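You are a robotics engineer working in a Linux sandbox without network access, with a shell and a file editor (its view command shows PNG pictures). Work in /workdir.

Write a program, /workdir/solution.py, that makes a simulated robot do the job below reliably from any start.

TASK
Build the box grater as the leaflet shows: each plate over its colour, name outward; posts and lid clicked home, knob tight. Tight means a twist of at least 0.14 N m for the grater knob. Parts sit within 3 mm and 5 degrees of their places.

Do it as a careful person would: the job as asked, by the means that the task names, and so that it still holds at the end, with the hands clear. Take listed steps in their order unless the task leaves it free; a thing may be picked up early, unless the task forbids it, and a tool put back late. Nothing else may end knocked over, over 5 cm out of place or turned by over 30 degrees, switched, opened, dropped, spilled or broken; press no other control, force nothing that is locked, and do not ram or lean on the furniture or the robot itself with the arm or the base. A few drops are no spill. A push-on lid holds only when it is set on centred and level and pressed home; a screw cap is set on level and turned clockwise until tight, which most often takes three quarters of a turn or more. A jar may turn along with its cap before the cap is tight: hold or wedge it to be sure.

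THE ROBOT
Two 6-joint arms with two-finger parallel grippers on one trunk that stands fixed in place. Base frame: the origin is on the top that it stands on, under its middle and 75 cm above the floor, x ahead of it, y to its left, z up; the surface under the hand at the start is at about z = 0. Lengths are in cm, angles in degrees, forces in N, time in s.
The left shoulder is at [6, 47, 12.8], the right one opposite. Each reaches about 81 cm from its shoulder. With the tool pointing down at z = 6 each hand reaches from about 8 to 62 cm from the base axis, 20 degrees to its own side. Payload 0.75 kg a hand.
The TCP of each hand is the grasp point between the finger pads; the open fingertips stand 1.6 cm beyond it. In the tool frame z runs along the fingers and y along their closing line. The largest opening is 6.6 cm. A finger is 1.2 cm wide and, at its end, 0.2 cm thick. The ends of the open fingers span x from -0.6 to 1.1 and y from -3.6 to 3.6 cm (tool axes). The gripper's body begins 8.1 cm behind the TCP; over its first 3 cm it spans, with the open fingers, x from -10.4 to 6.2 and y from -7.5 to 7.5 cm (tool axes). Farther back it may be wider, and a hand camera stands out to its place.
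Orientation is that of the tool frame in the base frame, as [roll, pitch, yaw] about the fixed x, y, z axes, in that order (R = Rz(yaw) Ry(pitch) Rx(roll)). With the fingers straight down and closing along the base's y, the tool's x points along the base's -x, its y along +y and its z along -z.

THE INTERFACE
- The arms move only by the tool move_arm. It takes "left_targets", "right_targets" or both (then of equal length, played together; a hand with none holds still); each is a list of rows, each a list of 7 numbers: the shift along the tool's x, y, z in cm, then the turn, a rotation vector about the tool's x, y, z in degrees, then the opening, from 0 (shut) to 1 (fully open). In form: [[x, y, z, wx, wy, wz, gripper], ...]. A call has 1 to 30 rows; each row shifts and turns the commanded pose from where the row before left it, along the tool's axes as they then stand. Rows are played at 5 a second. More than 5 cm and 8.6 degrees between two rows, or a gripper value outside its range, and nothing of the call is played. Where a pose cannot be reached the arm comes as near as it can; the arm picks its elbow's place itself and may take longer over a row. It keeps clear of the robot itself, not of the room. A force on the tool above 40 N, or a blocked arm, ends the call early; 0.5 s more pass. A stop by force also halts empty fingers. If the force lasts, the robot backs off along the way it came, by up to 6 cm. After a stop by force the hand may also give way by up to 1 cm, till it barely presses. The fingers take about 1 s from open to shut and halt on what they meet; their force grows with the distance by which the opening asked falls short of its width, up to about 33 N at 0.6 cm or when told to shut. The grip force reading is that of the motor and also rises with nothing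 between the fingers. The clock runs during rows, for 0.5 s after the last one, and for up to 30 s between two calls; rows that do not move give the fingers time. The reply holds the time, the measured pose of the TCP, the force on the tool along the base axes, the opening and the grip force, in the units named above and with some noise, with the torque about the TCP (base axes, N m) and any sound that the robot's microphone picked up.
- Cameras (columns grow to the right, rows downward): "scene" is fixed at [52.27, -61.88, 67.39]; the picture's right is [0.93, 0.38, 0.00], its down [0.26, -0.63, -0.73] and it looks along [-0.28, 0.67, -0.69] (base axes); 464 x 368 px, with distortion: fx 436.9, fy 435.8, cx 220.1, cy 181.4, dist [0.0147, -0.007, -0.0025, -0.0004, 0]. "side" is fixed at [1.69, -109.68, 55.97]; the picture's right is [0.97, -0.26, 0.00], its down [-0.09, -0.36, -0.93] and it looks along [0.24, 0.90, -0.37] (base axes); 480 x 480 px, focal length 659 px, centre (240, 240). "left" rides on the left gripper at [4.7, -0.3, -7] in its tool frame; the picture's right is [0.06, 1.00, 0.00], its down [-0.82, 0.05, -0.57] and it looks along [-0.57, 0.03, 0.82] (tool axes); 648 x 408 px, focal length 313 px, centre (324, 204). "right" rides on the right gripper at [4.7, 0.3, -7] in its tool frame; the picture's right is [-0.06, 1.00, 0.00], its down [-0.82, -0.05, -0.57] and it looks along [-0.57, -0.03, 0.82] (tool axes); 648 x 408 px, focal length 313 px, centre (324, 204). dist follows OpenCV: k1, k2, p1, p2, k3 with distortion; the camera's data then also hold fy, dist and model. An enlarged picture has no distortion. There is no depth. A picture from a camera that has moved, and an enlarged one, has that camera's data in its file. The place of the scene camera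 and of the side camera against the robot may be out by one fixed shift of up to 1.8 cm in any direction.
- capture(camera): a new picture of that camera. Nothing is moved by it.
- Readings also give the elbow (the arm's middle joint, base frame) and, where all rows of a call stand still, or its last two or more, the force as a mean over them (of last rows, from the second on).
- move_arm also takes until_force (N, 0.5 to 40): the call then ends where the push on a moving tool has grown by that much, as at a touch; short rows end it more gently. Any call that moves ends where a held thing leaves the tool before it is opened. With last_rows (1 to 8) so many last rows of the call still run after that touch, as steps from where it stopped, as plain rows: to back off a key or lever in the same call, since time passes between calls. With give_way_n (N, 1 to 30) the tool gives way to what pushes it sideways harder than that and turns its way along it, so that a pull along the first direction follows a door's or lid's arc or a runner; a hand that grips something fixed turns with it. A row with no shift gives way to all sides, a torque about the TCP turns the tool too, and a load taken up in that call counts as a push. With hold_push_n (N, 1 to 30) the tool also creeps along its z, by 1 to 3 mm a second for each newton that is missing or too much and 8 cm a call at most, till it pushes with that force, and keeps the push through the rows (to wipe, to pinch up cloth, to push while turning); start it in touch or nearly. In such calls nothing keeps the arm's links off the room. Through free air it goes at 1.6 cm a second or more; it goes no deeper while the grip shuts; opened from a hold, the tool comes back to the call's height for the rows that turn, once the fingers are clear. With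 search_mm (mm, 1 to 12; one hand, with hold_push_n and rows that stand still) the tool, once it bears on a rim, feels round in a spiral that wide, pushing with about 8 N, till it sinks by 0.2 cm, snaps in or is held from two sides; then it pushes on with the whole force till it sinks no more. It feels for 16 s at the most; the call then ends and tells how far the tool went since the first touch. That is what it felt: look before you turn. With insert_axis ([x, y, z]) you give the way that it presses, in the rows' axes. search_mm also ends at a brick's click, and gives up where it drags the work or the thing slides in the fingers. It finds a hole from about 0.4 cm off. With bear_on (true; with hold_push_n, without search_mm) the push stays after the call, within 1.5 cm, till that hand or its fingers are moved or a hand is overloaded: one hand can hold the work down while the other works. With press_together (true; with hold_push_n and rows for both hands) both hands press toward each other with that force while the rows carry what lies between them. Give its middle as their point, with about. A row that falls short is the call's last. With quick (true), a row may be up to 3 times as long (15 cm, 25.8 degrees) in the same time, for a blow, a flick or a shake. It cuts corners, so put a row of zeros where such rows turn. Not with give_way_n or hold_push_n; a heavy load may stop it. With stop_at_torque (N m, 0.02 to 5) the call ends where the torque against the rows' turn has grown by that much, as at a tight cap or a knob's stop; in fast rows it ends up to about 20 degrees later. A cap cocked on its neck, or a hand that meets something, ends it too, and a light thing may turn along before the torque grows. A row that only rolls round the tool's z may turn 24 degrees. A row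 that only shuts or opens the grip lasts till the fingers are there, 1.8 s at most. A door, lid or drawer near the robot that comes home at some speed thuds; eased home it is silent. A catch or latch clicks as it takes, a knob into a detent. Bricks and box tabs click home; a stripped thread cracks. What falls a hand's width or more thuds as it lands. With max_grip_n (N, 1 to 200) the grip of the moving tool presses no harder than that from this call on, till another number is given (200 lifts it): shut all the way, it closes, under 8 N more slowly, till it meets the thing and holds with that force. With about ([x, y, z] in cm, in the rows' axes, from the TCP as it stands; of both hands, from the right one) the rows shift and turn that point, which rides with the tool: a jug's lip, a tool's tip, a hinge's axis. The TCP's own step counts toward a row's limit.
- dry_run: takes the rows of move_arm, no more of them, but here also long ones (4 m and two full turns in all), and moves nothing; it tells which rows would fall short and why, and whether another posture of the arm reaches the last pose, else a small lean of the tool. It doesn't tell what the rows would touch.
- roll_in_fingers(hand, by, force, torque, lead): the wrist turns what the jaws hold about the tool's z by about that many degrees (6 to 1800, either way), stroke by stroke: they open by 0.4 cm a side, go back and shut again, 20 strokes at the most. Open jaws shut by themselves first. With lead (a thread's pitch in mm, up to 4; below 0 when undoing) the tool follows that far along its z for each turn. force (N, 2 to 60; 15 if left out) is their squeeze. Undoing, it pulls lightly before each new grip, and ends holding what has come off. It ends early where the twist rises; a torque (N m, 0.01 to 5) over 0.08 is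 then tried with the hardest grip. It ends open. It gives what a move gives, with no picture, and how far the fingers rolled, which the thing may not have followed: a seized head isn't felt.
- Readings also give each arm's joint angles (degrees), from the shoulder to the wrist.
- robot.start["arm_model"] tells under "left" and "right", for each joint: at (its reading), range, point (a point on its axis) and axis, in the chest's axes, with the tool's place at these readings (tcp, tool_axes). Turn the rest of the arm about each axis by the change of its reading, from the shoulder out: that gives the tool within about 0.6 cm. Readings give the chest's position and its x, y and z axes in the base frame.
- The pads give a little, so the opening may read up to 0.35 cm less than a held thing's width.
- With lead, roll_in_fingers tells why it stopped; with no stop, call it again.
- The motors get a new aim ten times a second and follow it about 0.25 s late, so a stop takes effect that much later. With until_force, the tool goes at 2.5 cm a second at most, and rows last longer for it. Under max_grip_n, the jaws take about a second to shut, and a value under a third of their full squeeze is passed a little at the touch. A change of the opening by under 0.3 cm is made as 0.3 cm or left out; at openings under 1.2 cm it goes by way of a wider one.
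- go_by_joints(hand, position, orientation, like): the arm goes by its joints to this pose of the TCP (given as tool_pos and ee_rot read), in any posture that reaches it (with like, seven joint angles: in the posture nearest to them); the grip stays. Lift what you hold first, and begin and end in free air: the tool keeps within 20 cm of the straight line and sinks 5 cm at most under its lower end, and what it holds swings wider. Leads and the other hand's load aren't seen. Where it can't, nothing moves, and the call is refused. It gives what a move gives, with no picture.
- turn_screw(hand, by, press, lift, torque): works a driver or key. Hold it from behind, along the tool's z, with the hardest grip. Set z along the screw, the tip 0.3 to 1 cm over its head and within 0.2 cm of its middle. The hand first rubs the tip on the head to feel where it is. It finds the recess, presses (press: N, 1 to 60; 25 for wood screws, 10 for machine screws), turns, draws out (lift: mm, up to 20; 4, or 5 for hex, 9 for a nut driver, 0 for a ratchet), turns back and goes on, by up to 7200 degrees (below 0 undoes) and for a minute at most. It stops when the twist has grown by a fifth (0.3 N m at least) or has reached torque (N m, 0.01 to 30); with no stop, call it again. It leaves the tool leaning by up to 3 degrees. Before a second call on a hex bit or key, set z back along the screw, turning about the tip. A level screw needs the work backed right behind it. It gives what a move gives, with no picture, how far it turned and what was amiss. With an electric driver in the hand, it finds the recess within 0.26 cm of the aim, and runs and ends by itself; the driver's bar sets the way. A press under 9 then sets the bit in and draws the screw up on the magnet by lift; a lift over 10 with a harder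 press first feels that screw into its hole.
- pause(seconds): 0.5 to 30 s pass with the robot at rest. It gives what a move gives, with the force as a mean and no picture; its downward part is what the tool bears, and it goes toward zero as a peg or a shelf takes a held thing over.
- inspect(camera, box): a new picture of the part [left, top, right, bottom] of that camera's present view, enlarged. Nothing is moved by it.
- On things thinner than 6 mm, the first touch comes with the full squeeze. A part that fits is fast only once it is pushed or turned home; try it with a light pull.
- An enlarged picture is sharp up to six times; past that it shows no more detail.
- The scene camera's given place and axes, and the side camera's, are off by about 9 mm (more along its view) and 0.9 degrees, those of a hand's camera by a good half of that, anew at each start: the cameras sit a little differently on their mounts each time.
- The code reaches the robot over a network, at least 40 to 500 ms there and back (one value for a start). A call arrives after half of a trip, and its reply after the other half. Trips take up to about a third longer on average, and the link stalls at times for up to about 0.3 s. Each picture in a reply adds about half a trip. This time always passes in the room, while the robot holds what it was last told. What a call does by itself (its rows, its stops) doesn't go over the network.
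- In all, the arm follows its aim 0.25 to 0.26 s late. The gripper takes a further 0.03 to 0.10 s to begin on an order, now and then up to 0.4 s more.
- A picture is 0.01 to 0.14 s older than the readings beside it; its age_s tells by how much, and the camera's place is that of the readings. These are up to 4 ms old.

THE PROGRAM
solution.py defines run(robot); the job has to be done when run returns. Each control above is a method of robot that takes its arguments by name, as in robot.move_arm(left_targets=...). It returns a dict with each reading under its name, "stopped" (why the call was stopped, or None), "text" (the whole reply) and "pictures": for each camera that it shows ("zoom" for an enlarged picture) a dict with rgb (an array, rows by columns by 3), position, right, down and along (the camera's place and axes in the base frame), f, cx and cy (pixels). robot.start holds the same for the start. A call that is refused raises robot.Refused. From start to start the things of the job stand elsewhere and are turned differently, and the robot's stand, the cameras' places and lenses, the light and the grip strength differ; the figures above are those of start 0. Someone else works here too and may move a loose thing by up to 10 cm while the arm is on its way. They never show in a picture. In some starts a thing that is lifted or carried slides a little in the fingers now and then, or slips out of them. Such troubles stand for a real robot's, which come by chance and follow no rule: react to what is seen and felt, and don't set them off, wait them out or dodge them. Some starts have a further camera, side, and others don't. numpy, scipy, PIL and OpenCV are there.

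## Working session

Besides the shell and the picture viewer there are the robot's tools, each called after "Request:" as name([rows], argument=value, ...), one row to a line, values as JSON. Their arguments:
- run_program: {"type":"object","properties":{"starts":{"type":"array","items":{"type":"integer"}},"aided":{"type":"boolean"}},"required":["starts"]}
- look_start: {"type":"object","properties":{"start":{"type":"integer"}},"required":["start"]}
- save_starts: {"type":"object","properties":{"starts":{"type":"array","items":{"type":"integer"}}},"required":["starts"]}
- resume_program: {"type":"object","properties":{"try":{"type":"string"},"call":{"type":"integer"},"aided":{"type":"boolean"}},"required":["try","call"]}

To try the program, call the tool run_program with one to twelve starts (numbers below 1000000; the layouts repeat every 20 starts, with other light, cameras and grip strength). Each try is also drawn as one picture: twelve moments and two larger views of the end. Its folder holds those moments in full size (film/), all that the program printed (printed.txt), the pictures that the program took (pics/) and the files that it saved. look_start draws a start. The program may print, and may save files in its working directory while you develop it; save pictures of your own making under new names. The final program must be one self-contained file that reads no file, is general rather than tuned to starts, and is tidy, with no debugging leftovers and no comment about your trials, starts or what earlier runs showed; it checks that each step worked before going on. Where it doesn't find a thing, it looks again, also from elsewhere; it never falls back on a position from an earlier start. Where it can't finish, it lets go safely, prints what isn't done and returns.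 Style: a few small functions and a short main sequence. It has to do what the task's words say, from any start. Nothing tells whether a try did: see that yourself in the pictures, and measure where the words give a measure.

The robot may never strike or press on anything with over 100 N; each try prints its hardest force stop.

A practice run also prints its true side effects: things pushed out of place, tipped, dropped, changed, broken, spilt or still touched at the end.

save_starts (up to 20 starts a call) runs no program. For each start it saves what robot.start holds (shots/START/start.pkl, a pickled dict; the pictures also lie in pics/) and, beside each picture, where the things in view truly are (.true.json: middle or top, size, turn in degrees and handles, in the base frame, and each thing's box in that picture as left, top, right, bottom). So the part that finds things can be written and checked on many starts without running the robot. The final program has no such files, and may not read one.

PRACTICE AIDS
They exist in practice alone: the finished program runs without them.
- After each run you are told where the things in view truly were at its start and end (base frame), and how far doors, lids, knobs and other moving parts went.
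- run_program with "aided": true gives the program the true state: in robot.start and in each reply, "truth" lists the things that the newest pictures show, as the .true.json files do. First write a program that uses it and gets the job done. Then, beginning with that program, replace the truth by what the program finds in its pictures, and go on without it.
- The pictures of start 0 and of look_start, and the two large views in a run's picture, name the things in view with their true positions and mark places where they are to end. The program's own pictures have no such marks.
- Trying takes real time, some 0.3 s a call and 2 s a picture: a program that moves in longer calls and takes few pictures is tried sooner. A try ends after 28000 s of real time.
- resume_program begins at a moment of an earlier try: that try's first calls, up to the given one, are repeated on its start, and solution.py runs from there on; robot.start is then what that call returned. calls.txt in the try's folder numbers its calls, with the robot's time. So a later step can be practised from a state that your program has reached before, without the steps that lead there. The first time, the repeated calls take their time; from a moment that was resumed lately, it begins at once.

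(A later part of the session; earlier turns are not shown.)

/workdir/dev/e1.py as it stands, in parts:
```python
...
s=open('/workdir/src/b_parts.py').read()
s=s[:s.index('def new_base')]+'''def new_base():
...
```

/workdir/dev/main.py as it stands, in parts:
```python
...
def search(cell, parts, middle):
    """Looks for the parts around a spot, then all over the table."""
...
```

```bash
cd /workdir; grep -h "fit measure\|fit align" runs/059_start78/log.txt | sed -n '3,22p' | sed 's/  */ /g' | cut -c1-130; python3 dev/off.py 3 059_start78:31 32 33 43 059_start76:45 46; grep -n "^ *8[5-9]\b" runs/059_start78/calls.txt | cut -c1-200
```

```text
[92 210s] fit measure post [30] [-0.07 0.51 -0.04 1.37 0.09 0. ] 0.67 24 at [ 35.14 -16.13 6.42]
[92 210s] fit measure post [30] [ 0.04 1.81 0. 5.07 -1.42 0.28] 0.81 16 at [ 35.24 -14.83 6.45]
[92 210s] fit measure post [30] [-0.34 1.16 0.15 6.46 2.72 -0.04] 0.74 27 at [ 34.87 -16.9 6.47]
[92 210s] fit measure post [30] [-0.22 0.85 -0.02 5.73 1.67 -0.25] 0.65 26 at [ 34.98 -14.4 6.85]
[92 210s] fit measure post [30] [ 0.03 0.28 0.25 -3.2 -0.83 0.15] 0.62 26 at [ 35.24 -19.02 7.25]
[92 210s] fit measure post [30] [-0.11 -0.22 -0.02 -0.07 0.39 0.26] 0.46 26 at [ 35.09 -14.08 7.09]
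[97 223s] fit align post [31, 32] [ 0.08 0.92 -0.42 5.38 -0.42 0.58] 0.52 145 at [ 35.34 -15.32 3.8 ]
[97 223s] fit align post [31, 32] [ -0.32 -1.87 -2.05 -14.75 0.07 1.35] 0.49 142 at [ 34.95 -18.11 2.16]
[97 223s] fit align post [31, 32] [-0.06 0.02 -0.88 1.09 -0.88 -0.22] 0.47 122 at [ 35.2 -17.96 3.19]
[97 223s] fit align post [31, 32] [ 0.18 -0.53 -0.55 -0.46 0.64 0.18] 0.57 151 at [ 35.46 -15.2 4.09]
[97 223s] fit align post [31, 32] [-0.27 -1.43 -1.93 1.43 0.7 2.02] 0.46 131 at [ 35.01 -21.45 3.32]
[97 223s] fit align post [31, 32] [ 0.14 -0.71 -2.92 -1.84 0.24 -0.7 ] 0.46 133 at [ 35.46 -12.77 2.77]
[101 232s] fit measure post [33] [ 0.34 0.06 0.05 0.75 -0.1 -0.12] 0.79 34 at [ 35.7 -16.17 6.4 ]
[101 232s] fit measure post [33] [ 0.19 -0.68 0.51 -5.06 0.66 -0.96] 0.69 32 at [ 35.55 -16.91 6.86]
[101 232s] fit measure post [33] [ 0.45 0.53 0.62 1.6 -1.56 -1.22] 0.76 29 at [ 35.79 -17.18 6.79]
[101 232s] fit measure post [33] [ 0.21 -0.05 0.63 -0.24 0.62 -0.13] 0.64 42 at [ 35.59 -14.88 7.39]
[101 232s] fit measure post [33] [ 0.08 -0.75 0.56 3.03 2.14 -0.19] 0.72 40 at [ 35.41 -19.8 7.58]
[101 232s] fit measure post [33] [ 0.36 0.19 0.27 4.53 -1.13 0.75] 0.48 66 at [ 35.78 -13.24 7.96]
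[106 244s] fit align post [34, 35] [ 0.17 -0.43 -0.34 1.72 -0.58 -0.52] 0.5 162 at [ 35.21 -17.03 3.82]
[106 244s] fit align post [34, 35] [-0.32 -1.77 -2.76 -3.06 1.42 -1.59] 0.55 162 at [ 34.72 -18.39 1.4 ]
85:85 198.0 s move_arm
86:86 199.3 s move_arm
87:87 200.4 s move_arm
88:88 201.7 s move_arm
89:89 202.6 s go_by_joints
```

View /workdir/dev/m1.png

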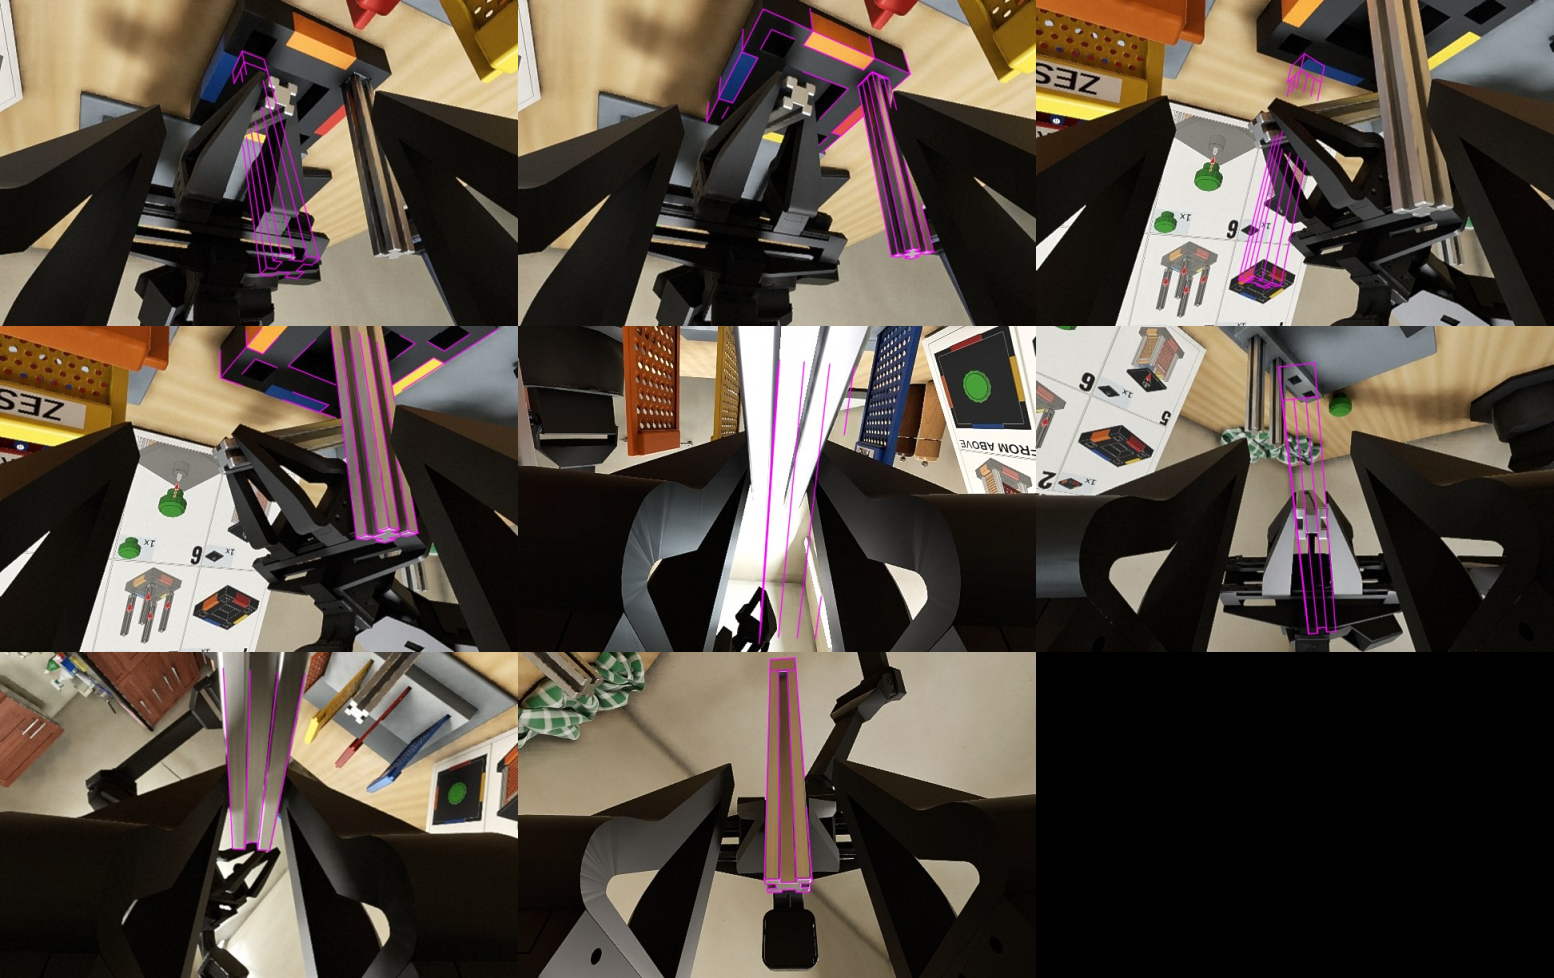

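```bash
cd /workdir; dev/lg 059_start77 111 120 150; echo; dev/lg 059_start86 124 134 150; dev/lg 059_start86 175 232 150 | grep -v "None\|fit measure"
```

```text
[111 307s] TROUBLE install post Trouble('dropped on purpose')
[116 315s] find post 40 [39.2 27.72 8. ] [ 35.95 31.75 1.87 47.54 69.4 -42.32] 1.9
[118 320s] find post 41 [39.2 27.72 0. ] [ 38.58 28.33 1.37 42.73 83.84 -35.49] 6.0
[120 330s] find post 42 [43.72 22.2 1.08] [ 40.8 26.38 1.72 54.67 81.62 -35.98] 1.9
[120 330s] fit confirm post [42] [-0.03 -0. -0.01 -0.01 0.77 0.16] 0.66 64 at [40.79 26.39 1.75]

[124 304s] TROUBLE install post Trouble('dropped on purpose')
[129 313s] find post 37 [44.05 13.63 8. ] [ 43.74 13.99 2.75 56.03 72.82 -38.44] 1.8
[131 318s] find post 38 [44.05 13.63 0. ] [55.34 18.5 0.56 -0.95 4.43 82.98] 6.1
[133 328s] find post 39 [55.68 18.96 8.54] [ 54.22 16.64 1.43 -11.67 10.89 65.21] 1.9
[133 328s] fit confirm post [39] [-0. 0.03 0.07 -0.2 0.01 -0.12] 0.68 94 at [54.2 16.67 1.5 ]
[176 504s] find post 58 [ 30.47 -39.86 1.16] [ 38.41 -40.12 2.05 -122.45 -19.81 110.55] 1.8
[176 504s] fit confirm post [58] [-0.01 0. 0. 0. 0.09 -0.14] 0.56 93 at [ 38.41 -40.13 2.05]
[178 510s] find post 59 [ 30.45 -39.96 0. ] [ 39.94 -28.73 1.68 -121.62 -13.95 120.83] 6.2
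[180 520s] find post 60 [ 31.94 -28.85 1.62] [ 39.62 -29.58 3.11 -124.39 -7. 125.9 ] 1.4
[180 520s] fit confirm post [60] [-0.07 0.02 0.06 -0.17 -0.24 0.05] 0.56 94 at [ 39.56 -29.61 3.18]
[182 526s] find post 61 [ 41. -44. 0.] [ 22.33 -39.76 0.65 14.41 90.91 15.64] 6.1
[184 535s] find post 62 [ 30.32 -39.61 0.42] [ 38.21 -40.64 3.68 -122.58 -19.77 110.55] 1.9
[184 535s] fit confirm post [62] [ 0. -0. -0. 0. 0.12 -0.15] 0.62 84 at [ 38.21 -40.64 3.68]
[186 543s] find post 63 [ 19. -44. 0.] [ 17.11 -55.85 0.06 112.03 -37.07 -121.01] 6.4
[188 554s] find post 64 [ 41. -22. 0.] [ 26.77 -28.64 1.32 0.6 89.24 2.06] 6.3
[190 564s] find post 65 [ 34.77 -28.51 1.43] [ 27.57 -32.85 5.15 -46.95 87.27 34.46] 1.6
[192 570s] find post 66 [ 19. -22. 0.] [ 27.24 -17.04 1.38 -80.81 51.11 52.86] 6.7
[194 581s] find post 67 [26.96 -9.04 1.23] [ 26.79 -16.99 1.72 -86.74 48.61 41.42] 1.8
[194 581s] fit confirm post [67] [ 0. -0. 0.01 -0. 0.08 -0.14] 0.75 51 at [ 26.79 -16.98 1.72]
[197 590s] find post 68 [41. 0. 0.] [42.58 14.05 1.57 28.01 86.55 -9.37] 6.6
[199 602s] find post 69 [49.9 10.8 1.46] [ 52.3 2.09 4.25 -89.13 49.15 32.17] 1.7
[201 608s] find post 70 [19. 0. 0.] [ 26.42 0.19 1.92 75.14 66.43 -55.97] 6.6
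[203 619s] find post 71 [27. -7.76 1.26] [ 27.46 -17.31 0.89 -77.7 58.67 60.74] 1.7
[203 619s] fit confirm post [71] [-0. -0. -0. -0. 0.06 -0.11] 0.85 55 at [ 27.46 -17.31 0.89]
[206 629s] find leaflet 72 [53. -7.82 0. ] [54.87 -3.63 -0.24 -0.08 -1.03 1.13] 1.2
[206 629s] poke right [ 24.81 -13.3 0. ] z [ 0.11 -0.63 -0.77]
[210 647s] guide -2.0 [-0.71 0.39 0.24]
[211 649s] TROUBLE install post Trouble('the post has been pushed into the open')
[217 664s] find post 74 [30.11 -4.12 0. ] [29.87 -9.59 1.12 0.71 1.48 75.06] 6.5
[219 674s] find post 75 [30.07 -9.55 9.11] [30.52 -9.41 1.22 -0.22 -0.39 78.7 ] 1.7
[219 674s] fit confirm post [75] [-0.01 0.02 0.01 0.01 0.01 0.01] 1.0 83 at [30.5 -9.42 1.23]
[220 679s] take post left z [-0.17 -0.85 -0.5 ] x [ 0.1 0.49 -0.86]
[223 686s] fit confirm post [76] [-0.06 0.4 0.19 0.57 -1.2 -2.05] 0.97 74 at [30.09 -9.4 1.42]
[226 692s] gap 1.73 grip 28.1
[229 698s] held [ 0.3 0.03 0.29 0.99 -9.54 -1.61]
[232 705s] fit watch grater [78] [-0.25 0.06 0.04 -0.12 -0.08 -1.7 ] 0.2 55 at [32.74 -7.77 0.04]
[232 705s] TROUBLE install post Trouble('the base is not where it was')
```

```bash
cd /workdir; python3 dev/off.py 3 059_start77:40r 41r 42r 059_start86:37r 38r 68r 67 71 39
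```

```text
(no output)
```

View /workdir/dev/m1.png

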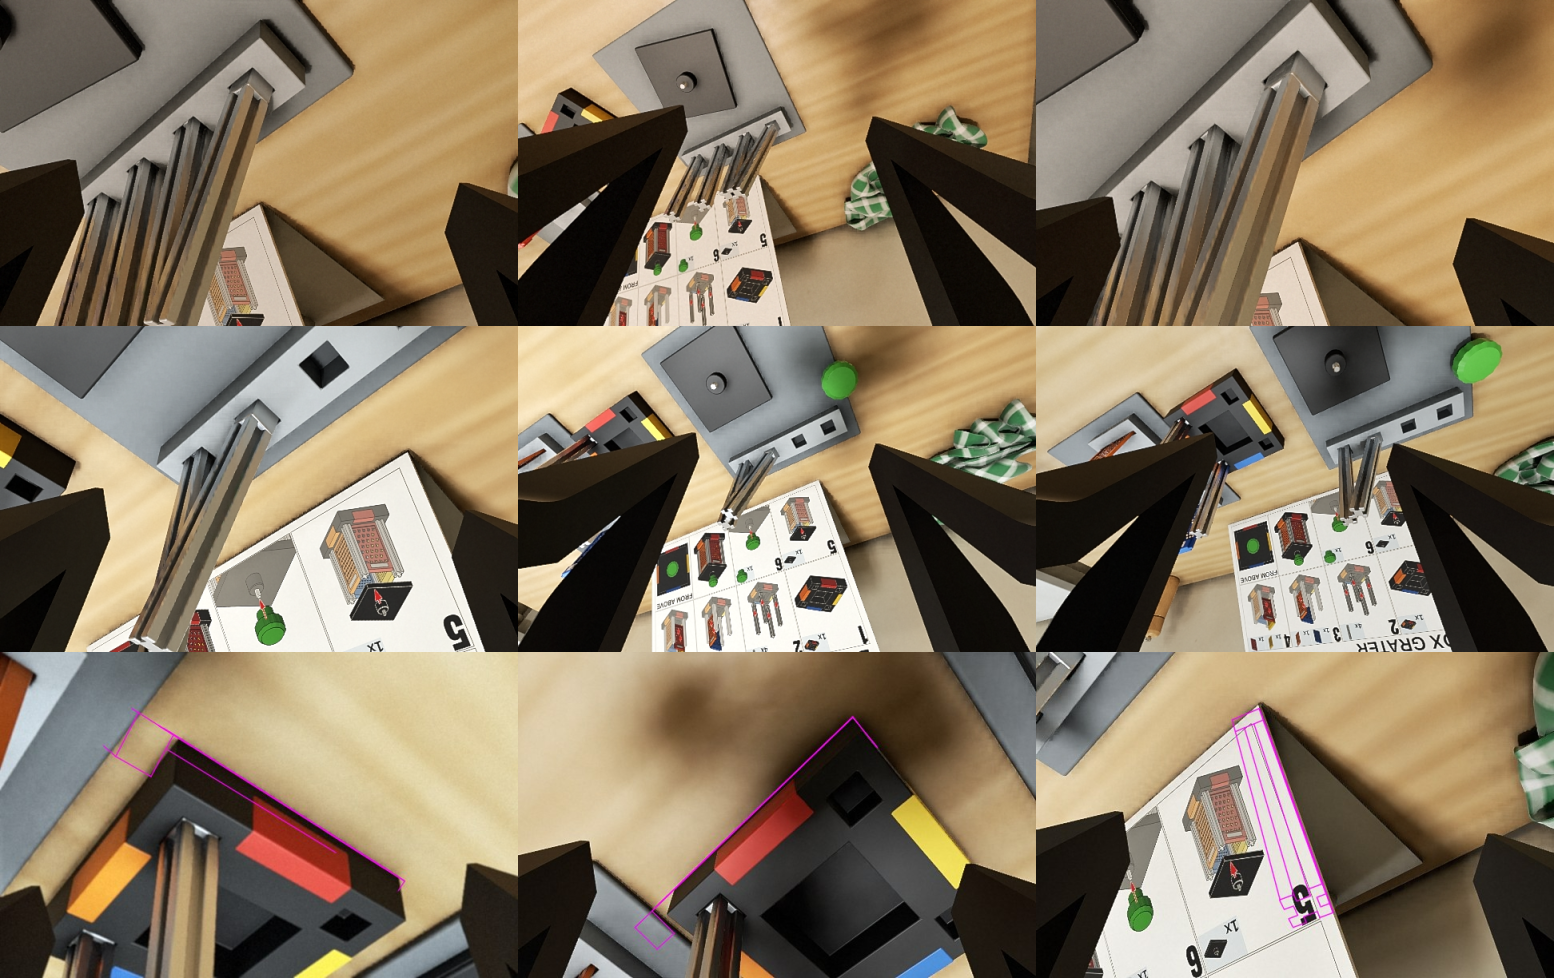

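```bash
cd /workdir; dev/lg 059_start87 204 262 140 | grep -v "None\|fit measure"; echo; dev/lg 059_start80 261 325 140 | grep -v "None\|fit measure\|! "
```

```text
[204 436s] TROUBLE install orange plate Trouble('dropped on purpose')
[211 450s] find orange plate 53 [ 24.71 -25.13 0. ] [ 30.13 -38.48 -1.51 44.44 -10.19 -173.6 ] 6.1
[213 460s] find orange plate 54 [ 27.03 -37.78 4.14] [ 29.06 -37.66 -3.3 35.49 9.41 -173.87] 1.7
[213 460s] name -1.0 [np.float32(0.78), np.float32(0.79)]
[213 460s] fit confirm plate [54] [ 0. -0.08 0. 0.48 -0.03 -0.12] 0.83 46 at [ 29.05 -37.57 -3.29]
[215 466s] find orange plate 55 [ 27.03 -37.78 4.14] [ 17.73 -38.27 -1.78 -8.02 36.65 3.94] 1.7
[215 466s] take orange plate right z [ 0.38 -0.33 -0.87] x [ 0.11 0.95 -0.31]
[219 480s] fit confirm plate [56] [ 1.25 0.24 -0.05 -1.45 -2.28 1.01] 0.68 38 at [ 27.94 -37.82 -0.15]
[222 484s] TROUBLE install orange plate Trouble('the fingers missed the orange plate')
[226 494s] find orange plate 57 [ 25.67 -38.65 5.86] [ 28.32 -39.89 -3.04 31.99 0.58 -174.77] 1.6
[226 494s] name -1.0 [np.float32(0.72), np.float32(0.74)]
[226 494s] fit confirm plate [57] [-0.04 -0.1 0.13 -0.43 0.09 -0.66] 0.85 54 at [ 28.31 -39.78 -2.91]
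[228 500s] find orange plate 58 [ 25.67 -38.65 5.86] [ 18.1 -38.22 -1.92 1.25 35. 0.85] 1.8
[228 500s] take orange plate right z [ 0.34 -0.32 -0.88] x [ 0.09 0.95 -0.31]
[232 513s] fit confirm plate [59] [ 1.09 -0.45 -0.44 -0.97 -1.95 0.22] 0.74 34 at [ 27.43 -39.35 -0.71]
[235 518s] TROUBLE install orange plate Trouble('the fingers missed the orange plate')
[239 528s] find orange plate 60 [ 25.34 -39.59 5.42] [ 26.61 -40.88 1.78 27.25 -10.35 -176.91] 1.7
[239 528s] name -1.0 [np.float32(0.42), np.float32(0.55)]
[239 528s] fit confirm plate [60] [ 0. 0.02 0.13 -0.06 -0.02 -0.01] 0.98 52 at [ 26.57 -40.89 1.9 ]
[241 534s] find orange plate 61 [ 25.34 -39.59 5.42] [ 20.1 -37.87 -2.51 -2.59 25.46 2.16] 1.7
[241 534s] take orange plate right z [ 0.29 -0.36 -0.89] x [ 0.08 0.93 -0.36]
[245 547s] fit confirm plate [62] [ 0.09 -0.07 -0.16 0.27 0.81 -0.84] 0.59 37 at [ 26.54 -40.84 1.72]
[245 547s] TROUBLE install orange plate Trouble('the orange plate is not where it was')
[247 554s] find orange plate 63 [ 24.62 -40.17 8.04] [ 28.87 -37.78 -4.91 27.87 -11.61 -176.59] 1.8
[249 558s] find orange plate 64 [ 24.62 -40.17 0. ] [ 28.28 -41.7 -3.24 -29.64 14.28 176.35] 5.8
[251 566s] find orange plate 65 [ 26.18 -40.67 2.8 ] [ 28.27 -37.27 -2.9 33.36 14.36 -170.96] 1.7
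[251 566s] name -1.0 [np.float32(0.72), np.float32(0.67)]
[251 566s] fit confirm plate [65] [-0.1 -0.07 0.03 -0.4 0.4 0.06] 0.91 44 at [ 28.34 -37.2 -2.83]
[253 572s] find orange plate 66 [ 26.18 -40.67 2.8 ] [ 17.98 -37.6 -2.39 -2.03 34.01 1.92] 1.8
[253 572s] take orange plate right z [ 0.38 -0.33 -0.86] x [ 0.08 0.94 -0.33]
[257 586s] fit confirm plate [67] [ 0.91 0.09 -0.16 0.21 -0.72 -2.89] 0.67 36 at [ 27.57 -37.31 0.12]
[260 591s] TROUBLE install orange plate Trouble('the fingers missed the orange plate')

[261 578s] TROUBLE install yellow plate Trouble('dropped on purpose')
[266 585s] find yellow plate 62 [ 31.2 -29.31 6.48] [ 33.81 -25.82 -1.81 39.81 16.97 -148.59] 1.8
[266 585s] name 1.0 [np.float32(0.63), np.float32(0.5)]
[266 585s] fit confirm plate [62] [-0.03 -0.06 0.13 -0.8 0.11 -0.17] 0.78 46 at [ 33.76 -25.93 -1.72]
[268 590s] find yellow plate 63 [ 31.06 -27.83 0. ] [ 36.19 -18.11 -0.7 60.71 39.35 -113.58] 6.3
[270 599s] find yellow plate 64 [ 33.34 -22.91 2.59] [ 36.93 -29.92 -2.15 -38.7 4.61 153.65] 1.9
[272 604s] find yellow plate 65 [ 41. -22. 0.] [ 35.34 -28.75 -2.57 -43.8 9.58 163.87] 6.4
[274 614s] find yellow plate 66 [ 32.21 -27.76 3.01] [ 36.65 -28.15 -1.73 -44.16 1.69 158.59] 1.6
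[274 614s] name -1.0 [np.float32(0.64), np.float32(0.4)]
[274 614s] fit confirm plate [66] [-0.18 -0.05 0.12 0.73 0.51 1.3 ] 0.98 45 at [ 36.75 -28.13 -1.53]
[276 621s] find yellow plate 67 [ 32.21 -27.76 3.01] [ 27.91 -24.92 -2.05 2.45 28.61 -8.14] 1.8
[276 621s] name 1.0 [np.float32(0.62), np.float32(0.57)]
[276 621s] fit confirm plate [67] [-0.01 0.04 0.02 0.11 0.09 0.06] 0.94 16 at [ 27.93 -24.96 -2.05]
[276 621s] TROUBLE install yellow plate Trouble('no hand can take the yellow plate')
[278 628s] find yellow plate 68 [ 30.99 -25.43 5.78] [ 37.91 -15.95 -0.14 61.43 22.05 -123.49] 1.8
[280 633s] find yellow plate 69 [ 30.99 -25.43 0. ] [ 35.78 -18.97 0.24 66.86 44.21 -108.89] 6.4
[282 642s] find yellow plate 70 [ 32.86 -24.14 2.82] [ 35.44 -17.74 2.1 76.16 61.36 -101.07] 1.8
[282 642s] name -1.0 [np.float32(0.67), np.float32(0.69)]
[282 642s] fit confirm plate [70] [ 0.34 -0.08 0.22 -1.13 -1.14 -1.32] 0.88 49 at [ 35.2 -17.91 1.82]
[284 649s] find yellow plate 71 [ 32.86 -24.14 2.82] [ 34.39 -16.18 1.19 67.88 69.42 -93.79] 1.8
[284 649s] name -1.0 [np.float32(0.61), np.float32(0.6)]
[284 649s] fit confirm plate [71] [-0.01 -0.01 -0.02 0.07 0.26 0.19] 0.93 28 at [ 34.39 -16.16 1.2 ]
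[284 649s] poke right [ 38.67 -22.41 0.05] z [-0.64 0. -0.77]
[289 666s] guide -2.0 [ 1.69 -0.17 1.24]
[290 668s] TROUBLE install yellow plate Trouble('the yellow plate has been pushed into the open')
[295 680s] find yellow plate 72 [ 26.87 -22.41 1.93] [ 30.89 -17.17 0.9 73.73 60.96 -97.18] 2.0
[295 680s] name -1.0 [np.float32(0.68), np.float32(0.68)]
[295 680s] fit confirm plate [72] [0.08 0.14 0.24 0.34 0.46 0.23] 0.83 30 at [ 30.91 -17.45 0.83]
[297 688s] find yellow plate 73 [ 26.87 -22.41 1.93] [ 25.89 -25.13 -3. 11.6 25.47 -31.46] 2.0
[297 688s] poke right [ 22.36 -23.42 0. ] z [ 0. 0. -1.]
[301 700s] guide -2.0 [-7.41 0.14 0.77]
[301 700s] TROUBLE install yellow plate Trouble('stopped in row 8 (right hand): the force on the tool passed its limit at 43 N (the readings
[306 710s] find yellow plate 74 [ 34.56 -23.42 1.78] [ 28.85 -32.3 1. -64.75 71.74 62.73] 1.6
[308 715s] find yellow plate 75 [ 34.56 -23.42 0. ] [ 33. -25.37 -1.35 41.58 9.72 -155.15] 5.8
[310 723s] find yellow plate 76 [ 29.99 -26.65 4.24] [ 33.95 -24.71 -0.53 53.78 15.26 -151.57] 1.9
[310 723s] name -1.0 [np.float32(0.68), np.float32(0.71)]
[310 723s] fit confirm plate [76] [-0.26 0.02 -0.28 -0.21 -0.06 0.31] 0.84 45 at [ 34.31 -24.59 -0.58]
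[312 730s] find yellow plate 77 [ 29.99 -26.65 4.24] [ 20.5 -27.53 -1.78 -4.93 56.5 3.76] 2.0
[312 730s] poke right [ 27.67 -21.39 0. ] z [ 0.64 -0. -0.77]
[316 745s] TROUBLE install yellow plate Trouble('stopped in row 3 (right hand): the force on the tool passed its limit at 47 N (the readings
[319 750s] poke right [ 27.67 -21.39 0. ] z [ 0.64 -0. -0.77]
[322 755s] TROUBLE install yellow plate Trouble('stopped in row 4 (right hand): the force on the tool passed its limit at 44 N (the readings
[325 759s] poke right [ 27.67 -21.39 0. ] z [ 0.64 -0. -0.77]
```

```bash
cd /workdir; python3 dev/off.py 3 059_start87:54 55r 60 059_start80:62 66 70 059_start84:53r 55r 57r; dev/lg 059_start84 187 260 120 | grep "find\|TROUBLE" | grep -v None | head -12
```

```text
[187 403s] TROUBLE install blue plate Trouble('dropped on purpose')
[192 412s] find blue plate 47 [ 41.44 -21.41 6.48] [ 34.46 -12.2 -1.77 21.6 27.85 -90.05] 1.7
[194 417s] find blue plate 48 [ 41.44 -21.41 0. ] [ 33.01 -14.22 -2.69 22.62 21.78 -92.36] 5.7
[196 425s] find blue plate 49 [ 32.84 -17.26 3.03] [ 31.92 -12.13 -4.31 18.62 16.35 -94.8 ] 1.8
[198 432s] find blue plate 50 [ 32.84 -17.26 3.03] [ 34.35 -9.26 -1.22 26.31 42.14 -70.01] 1.7
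[202 442s] TROUBLE install blue plate Trouble('the blue plate is not where it was')
[206 449s] find blue plate 52 [ 31.71 -14.68 6.16] [ 32.79 -12.57 -3.13 24.78 14.95 -95.05] 1.9
[208 454s] find blue plate 53 [ 31.71 -14.68 0. ] [ 32.56 -11.66 -2.27 22.37 19.44 -88.12] 6.0
[210 463s] find blue plate 54 [ 32.36 -14.57 3.52] [ 32.79 -13.62 -2.56 26.46 20.23 -108.2 ] 1.7
[212 471s] find blue plate 55 [ 32.36 -14.57 3.52] [ 35.61 -16.12 -3.77 10.72 17.94 -73.65] 1.7
[215 480s] find leaflet 56 [51.07 -5.83 0. ] [ 51.98 -11.46 -0.2 -0.2 0.1 -1.86] 1.2
[228 512s] TROUBLE install blue plate Trouble('the blue plate has been pushed into the open')
```

View /workdir/dev/m1.png

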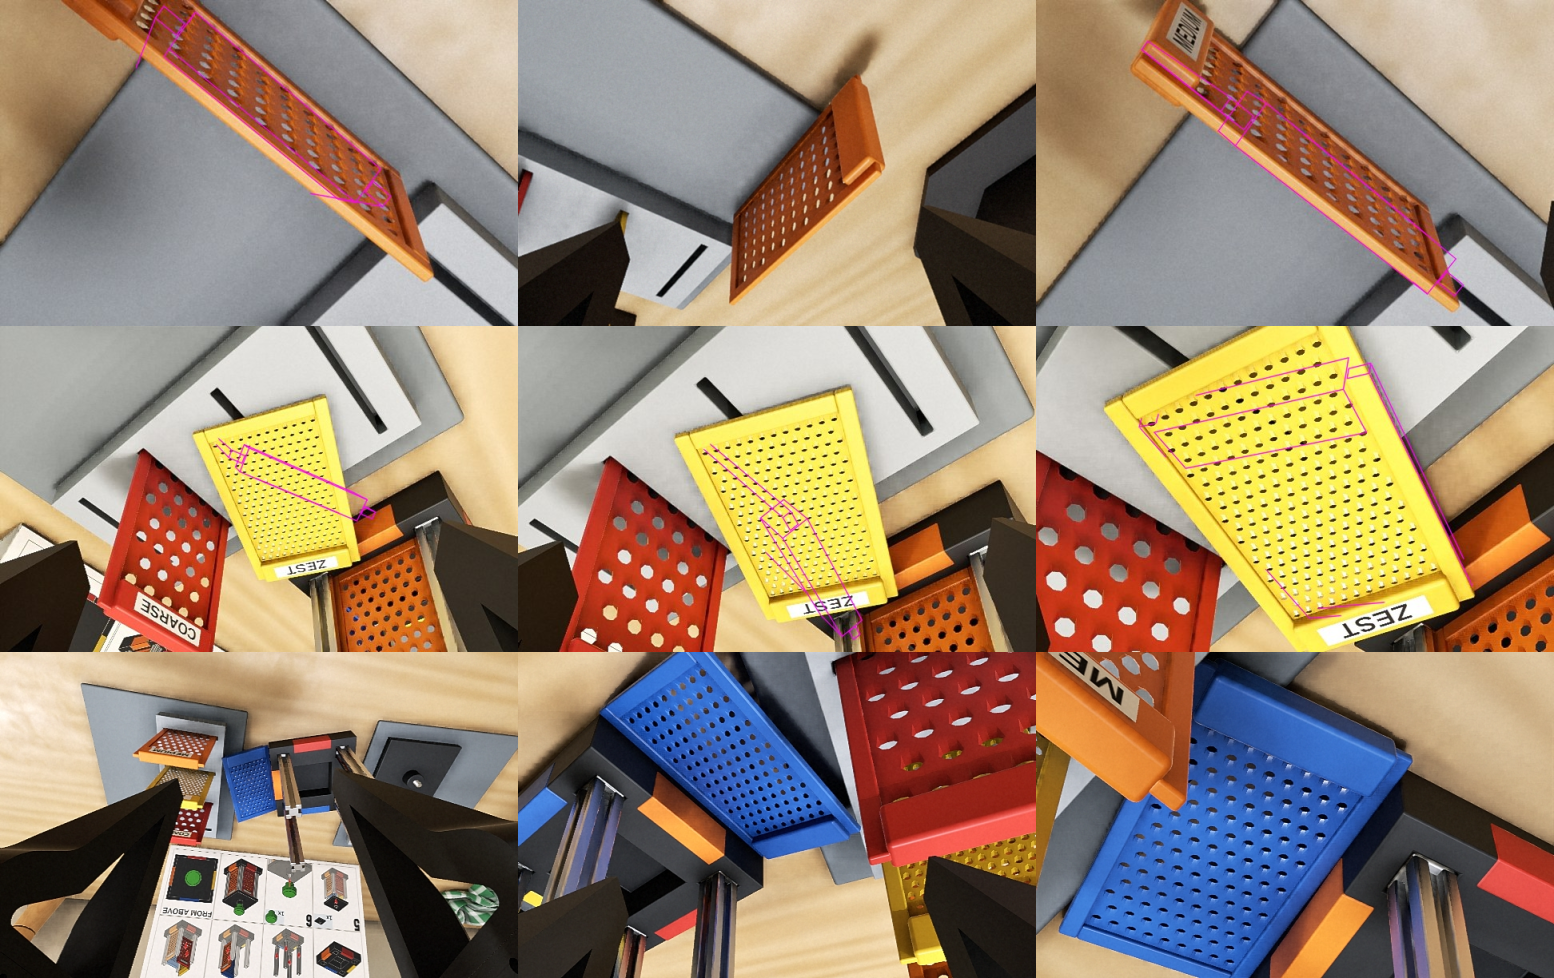

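```bash
cd /workdir; grep -l "held thing left" runs/*/log.txt runs/*/printed.txt 2>/dev/null | cut -d/ -f2 | sort -u | tr '\n' ' '; echo; for r in $(grep -l "held thing left" runs/*/log.txt | cut -d/ -f2); do echo == $r; grep -B4 -A7 "TROUBLE.*held thing left" runs/$r/log.txt | grep -v "fit measure\|! " | sed 's/  */ /g' | cut -c1-140; done | head -60
```

```text
041_start3 055_start31 057_start13 057_start8 
== 041_start3
[265 584s] take lid left z [-0.69 -0.18 -0.7 ] x [ 0.68 0.19 -0.71]
[267 591s] fit confirm lid [64] [-0.3 0.18 0.27 -0.09 -0.59 0.39] 0.88 66 at [29.29 10.57 0.8 ]
[272 599s] gap 2.47 grip 31.2
[274 604s] TROUBLE install lid Trouble('stopped in row 6 (left hand): the held thing left the tool; the commanded pose is now the measured o
[279 615s] fit confirm lid [65] [-1.14 -1.21 0.66 1.32 -2.57 -3.25] 0.35 91 at [30.67 7.38 15.81]
[281 618s] find lid 66 [31.81 8.59 0. ] (array([30.8 , 9.3 , 0.77, -0.86, 0.94, 6.21]), np.float32(0.98)) 0.9
[283 622s] fit confirm lid [67] [ 0.07 -0.26 -0.15 1.13 -0.53 0.31] 0.92 79 at [30.89 9.05 0.63]
[283 622s] take lid left z [-0.66 -0.26 -0.7 ] x [ 0.65 0.26 -0.71]
[285 628s] fit confirm lid [68] [-0.24 0.21 0.15 -0.25 -0.77 0.07] 0.91 66 at [30.64 9.23 0.78]
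[288 634s] gap 2.45 grip 30.8
== 055_start31
[102 250s] take post left z [ 0.02 -0.64 -0.77] x [-0.03 0.77 -0.64]
[104 255s] fit confirm post [34] [-0.07 -0.14 -0.08 -0.33 -0.08 -0.29] 1.0 31 at [45.46 6.8 0.72]
[107 261s] gap 1.76 grip 27.0
[109 266s] TROUBLE install post Trouble('stopped in row 6 (left hand): the held thing left the tool; the commanded pose is now the measured 
[114 274s] find post 35 [38.91 2.5 8. ] [ 42.65 -2.35 2.39 -69.73 64.57 77.55] 1.7
[116 280s] find post 36 [38.91 2.5 0. ] [ 41.73 5.32 2.93 -72.86 62.55 68.5 ] 6.5
[118 290s] find post 37 [41.26 13.3 3.15] [ 42.47 5.41 0.95 -72.69 67.76 68.5 ] 2.1
[118 290s] fit confirm post [37] [ 0.07 -0.04 0. -0.12 -0.19 -0.08] 0.91 65 at [42.51 5.41 0.88]
[118 290s] poke left [42.22 3.61 0. ] z [ 0.32 -0.12 -0.94]
[122 308s] guide -2.0 [-0.31 -1.14 0.88]
[123 310s] TROUBLE install post Trouble('the post has been pushed into the open')
--
[127 322s] take post left z [-0. -0. -1.] x [ 0.03 -1. 0. ]
[129 330s] fit confirm post [39] [ 0.28 0.07 0.08 -0.73 -1.64 1.52] 1.0 26 at [42.38 11.23 1.2 ]
[132 336s] gap 1.72 grip 26.7
[133 339s] TROUBLE install post Trouble('stopped in row 10 (left hand): the held thing left the tool; the commanded pose is now the measured
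[138 350s] find post 40 [42.38 11.2 8. ] [ 47.87 5.72 1.48 -71.96 71.36 67.05] 1.6
[140 355s] find post 41 [42.38 11.2 0. ] [ 42.17 12.1 1.77 -73.53 67.88 65.71] 6.3
[142 365s] find post 42 [42.07 20.09 1.41] [ 42.4 11.81 1.45 -71. 70.51 69.96] 1.8
[142 365s] fit confirm post [42] [ 0. -0. -0. 0.02 0.03 0.01] 0.97 78 at [42.41 11.81 1.45]
[142 365s] take post left z [-0.01 -0.03 -1. ] x [ 0.02 -1. 0.03]
[144 374s] fit confirm post [43] [-0.06 0. 0.13 -1.76 -1.73 0.27] 1.0 26 at [42.4 11.95 1.5 ]
[147 379s] gap 1.72 grip 26.5
== 057_start13
[182 446s] held [ 0.04 -0.07 -0.05 0.55 -0.91 -0.66]
[185 452s] fit watch grater [53] [-0.46 -0.03 -0.11 -0.07 0.22 -0.87] 0.46 89 at [26.9 -4.16 -0.11]
[185 452s] TROUBLE install post Trouble('the base is not where it was')
[187 459s] TROUBLE in recover Trouble('stopped in row 13 (left hand): the held thing left the tool; the commanded pose is now the measured o
[193 471s] find base 54 [27.33 -4.01 1.5 ] [28.41 3.79 1.13 6.74 -1.29 42.45] 2.0
[195 476s] find base 55 [27.33 -4.01 0. ] [27.97 4.33 1.14 7.46 -3.54 50.43] 4.0
[198 488s] find base 56 [27.97 4.12 2.62] [27.92 4.23 1.26 7.61 -3.59 50.47] 2.3
[198 488s] fit confirm grater [56] [-0. 0.01 0. 0.02 -0.01 0.03] 0.95 218 at [27.91 4.24 1.26]
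[200 493s] find post 57 [29.5 18.58 8. ] [ 22.14 16.19 2.9 16.8 83.05 -38.39] 1.7
[202 498s] find post 58 [29.5 18.58 0. ] [ 37.05 13.04 1.69 -73.84 54.89 60.23] 5.7
[204 508s] find post 59 [36.86 21.02 2.18] [ 41.11 15.4 1.11 -69.52 67.33 69. ] 1.6
== 057_start8
```

```bash
cd /workdir/dev; cat > t22.py <<'E'
"lists the views taken after each drop"
import re,glob,pickle
cases=[]
for f in sorted(glob.glob('/workdir/runs/05[4579]_*/log.txt')):
    run=f.split('/')[-2]; step=0; cur=None
    for l in open(f):
        m=re.search(r'STEP (\d+)',l)
        if m: step=int(m.group(1)); cur=None
        if 'dropped on purpose' in l or 'TROUBLE install' in l and 'held thing left' in l: cur=[run,step,None,[]]; cases.append(cur); continue
        if cur is None: continue
        m=re.search(r'find ([a-z ]+) (\d+) \[(.*?)\] (.*) [\d.]+$',l)
        if m and m.group(1) not in('leaflet','base'): cur[2]=m.group(1); cur[3].append((int(m.group(2)),[float(x) for x in m.group(3).split()]))
        if ' take ' in l or ' poke ' in l: cur=None
cases=[c for c in cases if c[3]]
for k,c in enumerate(cases): print(k,c[0],c[1],c[2],[(n,*[round(x) for x in s[:2]]) for n,s in c[3][:5]],len(c[3]))
pickle.dump(cases,open('t22.pkl','wb'))
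E
python3 t22.py
```

```text
0 054_start0 6 post [(35, 43, 7), (36, 43, 7), (37, 56, 9), (38, 25, 7), (39, 30, -5)] 9
1 054_start1 8 blue plate [(48, 47, -30)] 1
2 054_start1 11 red plate [(65, 39, -29), (66, 39, -29), (67, 28, -41), (68, 21, -29), (69, 32, -43)] 5
3 054_start2 9 orange plate [(56, 27, -11), (57, 27, -11), (58, 13, -1)] 3
4 054_start3 4 post [(25, 33, 5), (26, 33, 5), (27, 34, -3), (28, 15, 5), (29, 25, -6)] 5
5 054_start31 12 lid [(65, 26, 14)] 1
6 054_start31 13 knob [(72, 31, -4), (73, 31, -4), (74, 13, -4), (75, 49, -4), (76, 60, -5)] 17
7 054_start34 9 orange plate [(50, 22, -31), (51, 22, -31), (52, 14, -38)] 3
8 054_start4 4 post [(27, 41, 17), (28, 41, 17), (29, 33, 10)] 3
9 054_start4 10 yellow plate [(71, 35, -23), (72, 35, -23), (73, 17, -23), (74, 53, -23), (75, 35, -5)] 14
10 054_start6 5 post [(33, 40, 3), (34, 40, 3), (35, 40, -6)] 3
11 054_start8 9 orange plate [(50, 28, -23), (51, 28, -23), (52, 19, -29)] 3
12 054_start9 12 lid [(65, 22, 1), (66, 22, 1), (67, 25, -12)] 3
13 055_start31 6 post [(35, 39, 2), (36, 39, 2), (37, 41, 13)] 3
14 055_start31 6 post [(40, 42, 11), (41, 42, 11), (42, 42, 20)] 3
15 057_start0 13 knob [(76, 42, 15), (77, 42, 15), (78, 53, 7), (79, 41, 22), (80, 53, 8)] 11
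16 057_start1 13 knob [(82, 47, 15), (83, 47, 15), (84, 50, 9)] 3
17 057_start13 6 post [(57, 30, 19), (58, 30, 19), (59, 37, 21), (60, 19, 22), (61, 18, 16)] 47
18 057_start19 9 orange plate [(52, 26, -21), (53, 26, -21), (54, 31, -36), (55, 19, -22), (56, 27, -11)] 11
19 057_start19 12 lid [(83, 32, 21)] 1
20 057_start19 13 knob [(90, 42, 26)] 1
21 057_start25 8 blue plate [(45, 44, -25), (46, 44, -25)] 2
22 057_start3 8 blue plate [(45, 46, -26)] 1
23 057_start3 9 orange plate [(52, 28, -25)] 1
24 057_start3 13 knob [(74, 46, 17), (75, 46, 17), (76, 54, 17)] 3
25 057_start4 7 post [(42, 35, 0), (43, 35, 0), (44, 37, -9)] 3
26 057_start6 6 post [(39, 38, 9), (40, 38, 9), (41, 38, 3)] 3
27 057_start6 9 orange plate [(61, 27, -24), (62, 27, -24)] 2
28 057_start6 13 knob [(90, 37, 9), (91, 37, 9), (92, 31, 19)] 3
29 057_start8 7 post [(49, 35, -8), (50, 35, -8), (51, 26, -17)] 3
30 057_start9 9 orange plate [(59, 20, -29)] 1
31 057_start9 12 lid [(76, 15, 14)] 1
32 059_start76 6 post [(38, 39, 7), (39, 39, 7), (40, 47, 8)] 3
33 059_start77 4 post [(40, 39, 28), (41, 39, 28), (42, 44, 22), (43, 41, 22), (44, 55, 20)] 25
34 059_start79 12 lid [(67, 36, 22)] 1
35 059_start79 13 knob [(83, 46, 23), (84, 46, 23), (85, 51, 23)] 3
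36 059_start80 4 post [(25, 46, 17), (26, 46, 17), (27, 55, 14)] 3
37 059_start80 10 yellow plate [(62, 31, -29), (63, 31, -28), (64, 33, -23), (65, 41, -22), (66, 32, -28)] 6
38 059_start81 12 lid [(65, 33, 14)] 1
39 059_start81 13 knob [(72, 44, 30)] 1
40 059_start82 13 knob [(73, 16, 25), (74, 16, 25), (75, 10, 25)] 3
41 059_start83 8 blue plate [(45, 49, -25), (46, 49, -25), (47, 45, -32), (48, 45, -32)] 4
42 059_start84 8 blue plate [(47, 41, -21), (48, 41, -21), (49, 33, -17), (50, 33, -17)] 4
43 059_start85 8 blue plate [(54, 44, -24)] 1
44 059_start85 13 knob [(81, 44, 34)] 1
45 059_start86 6 post [(37, 44, 14), (38, 44, 14), (39, 56, 19), (40, 41, 22), (41, 43, 20)] 35
46 059_start87 8 blue plate [(45, 44, -25)] 1
47 059_start87 9 orange plate [(52, 25, -25), (53, 25, -25), (54, 27, -38), (55, 27, -38)] 4
```

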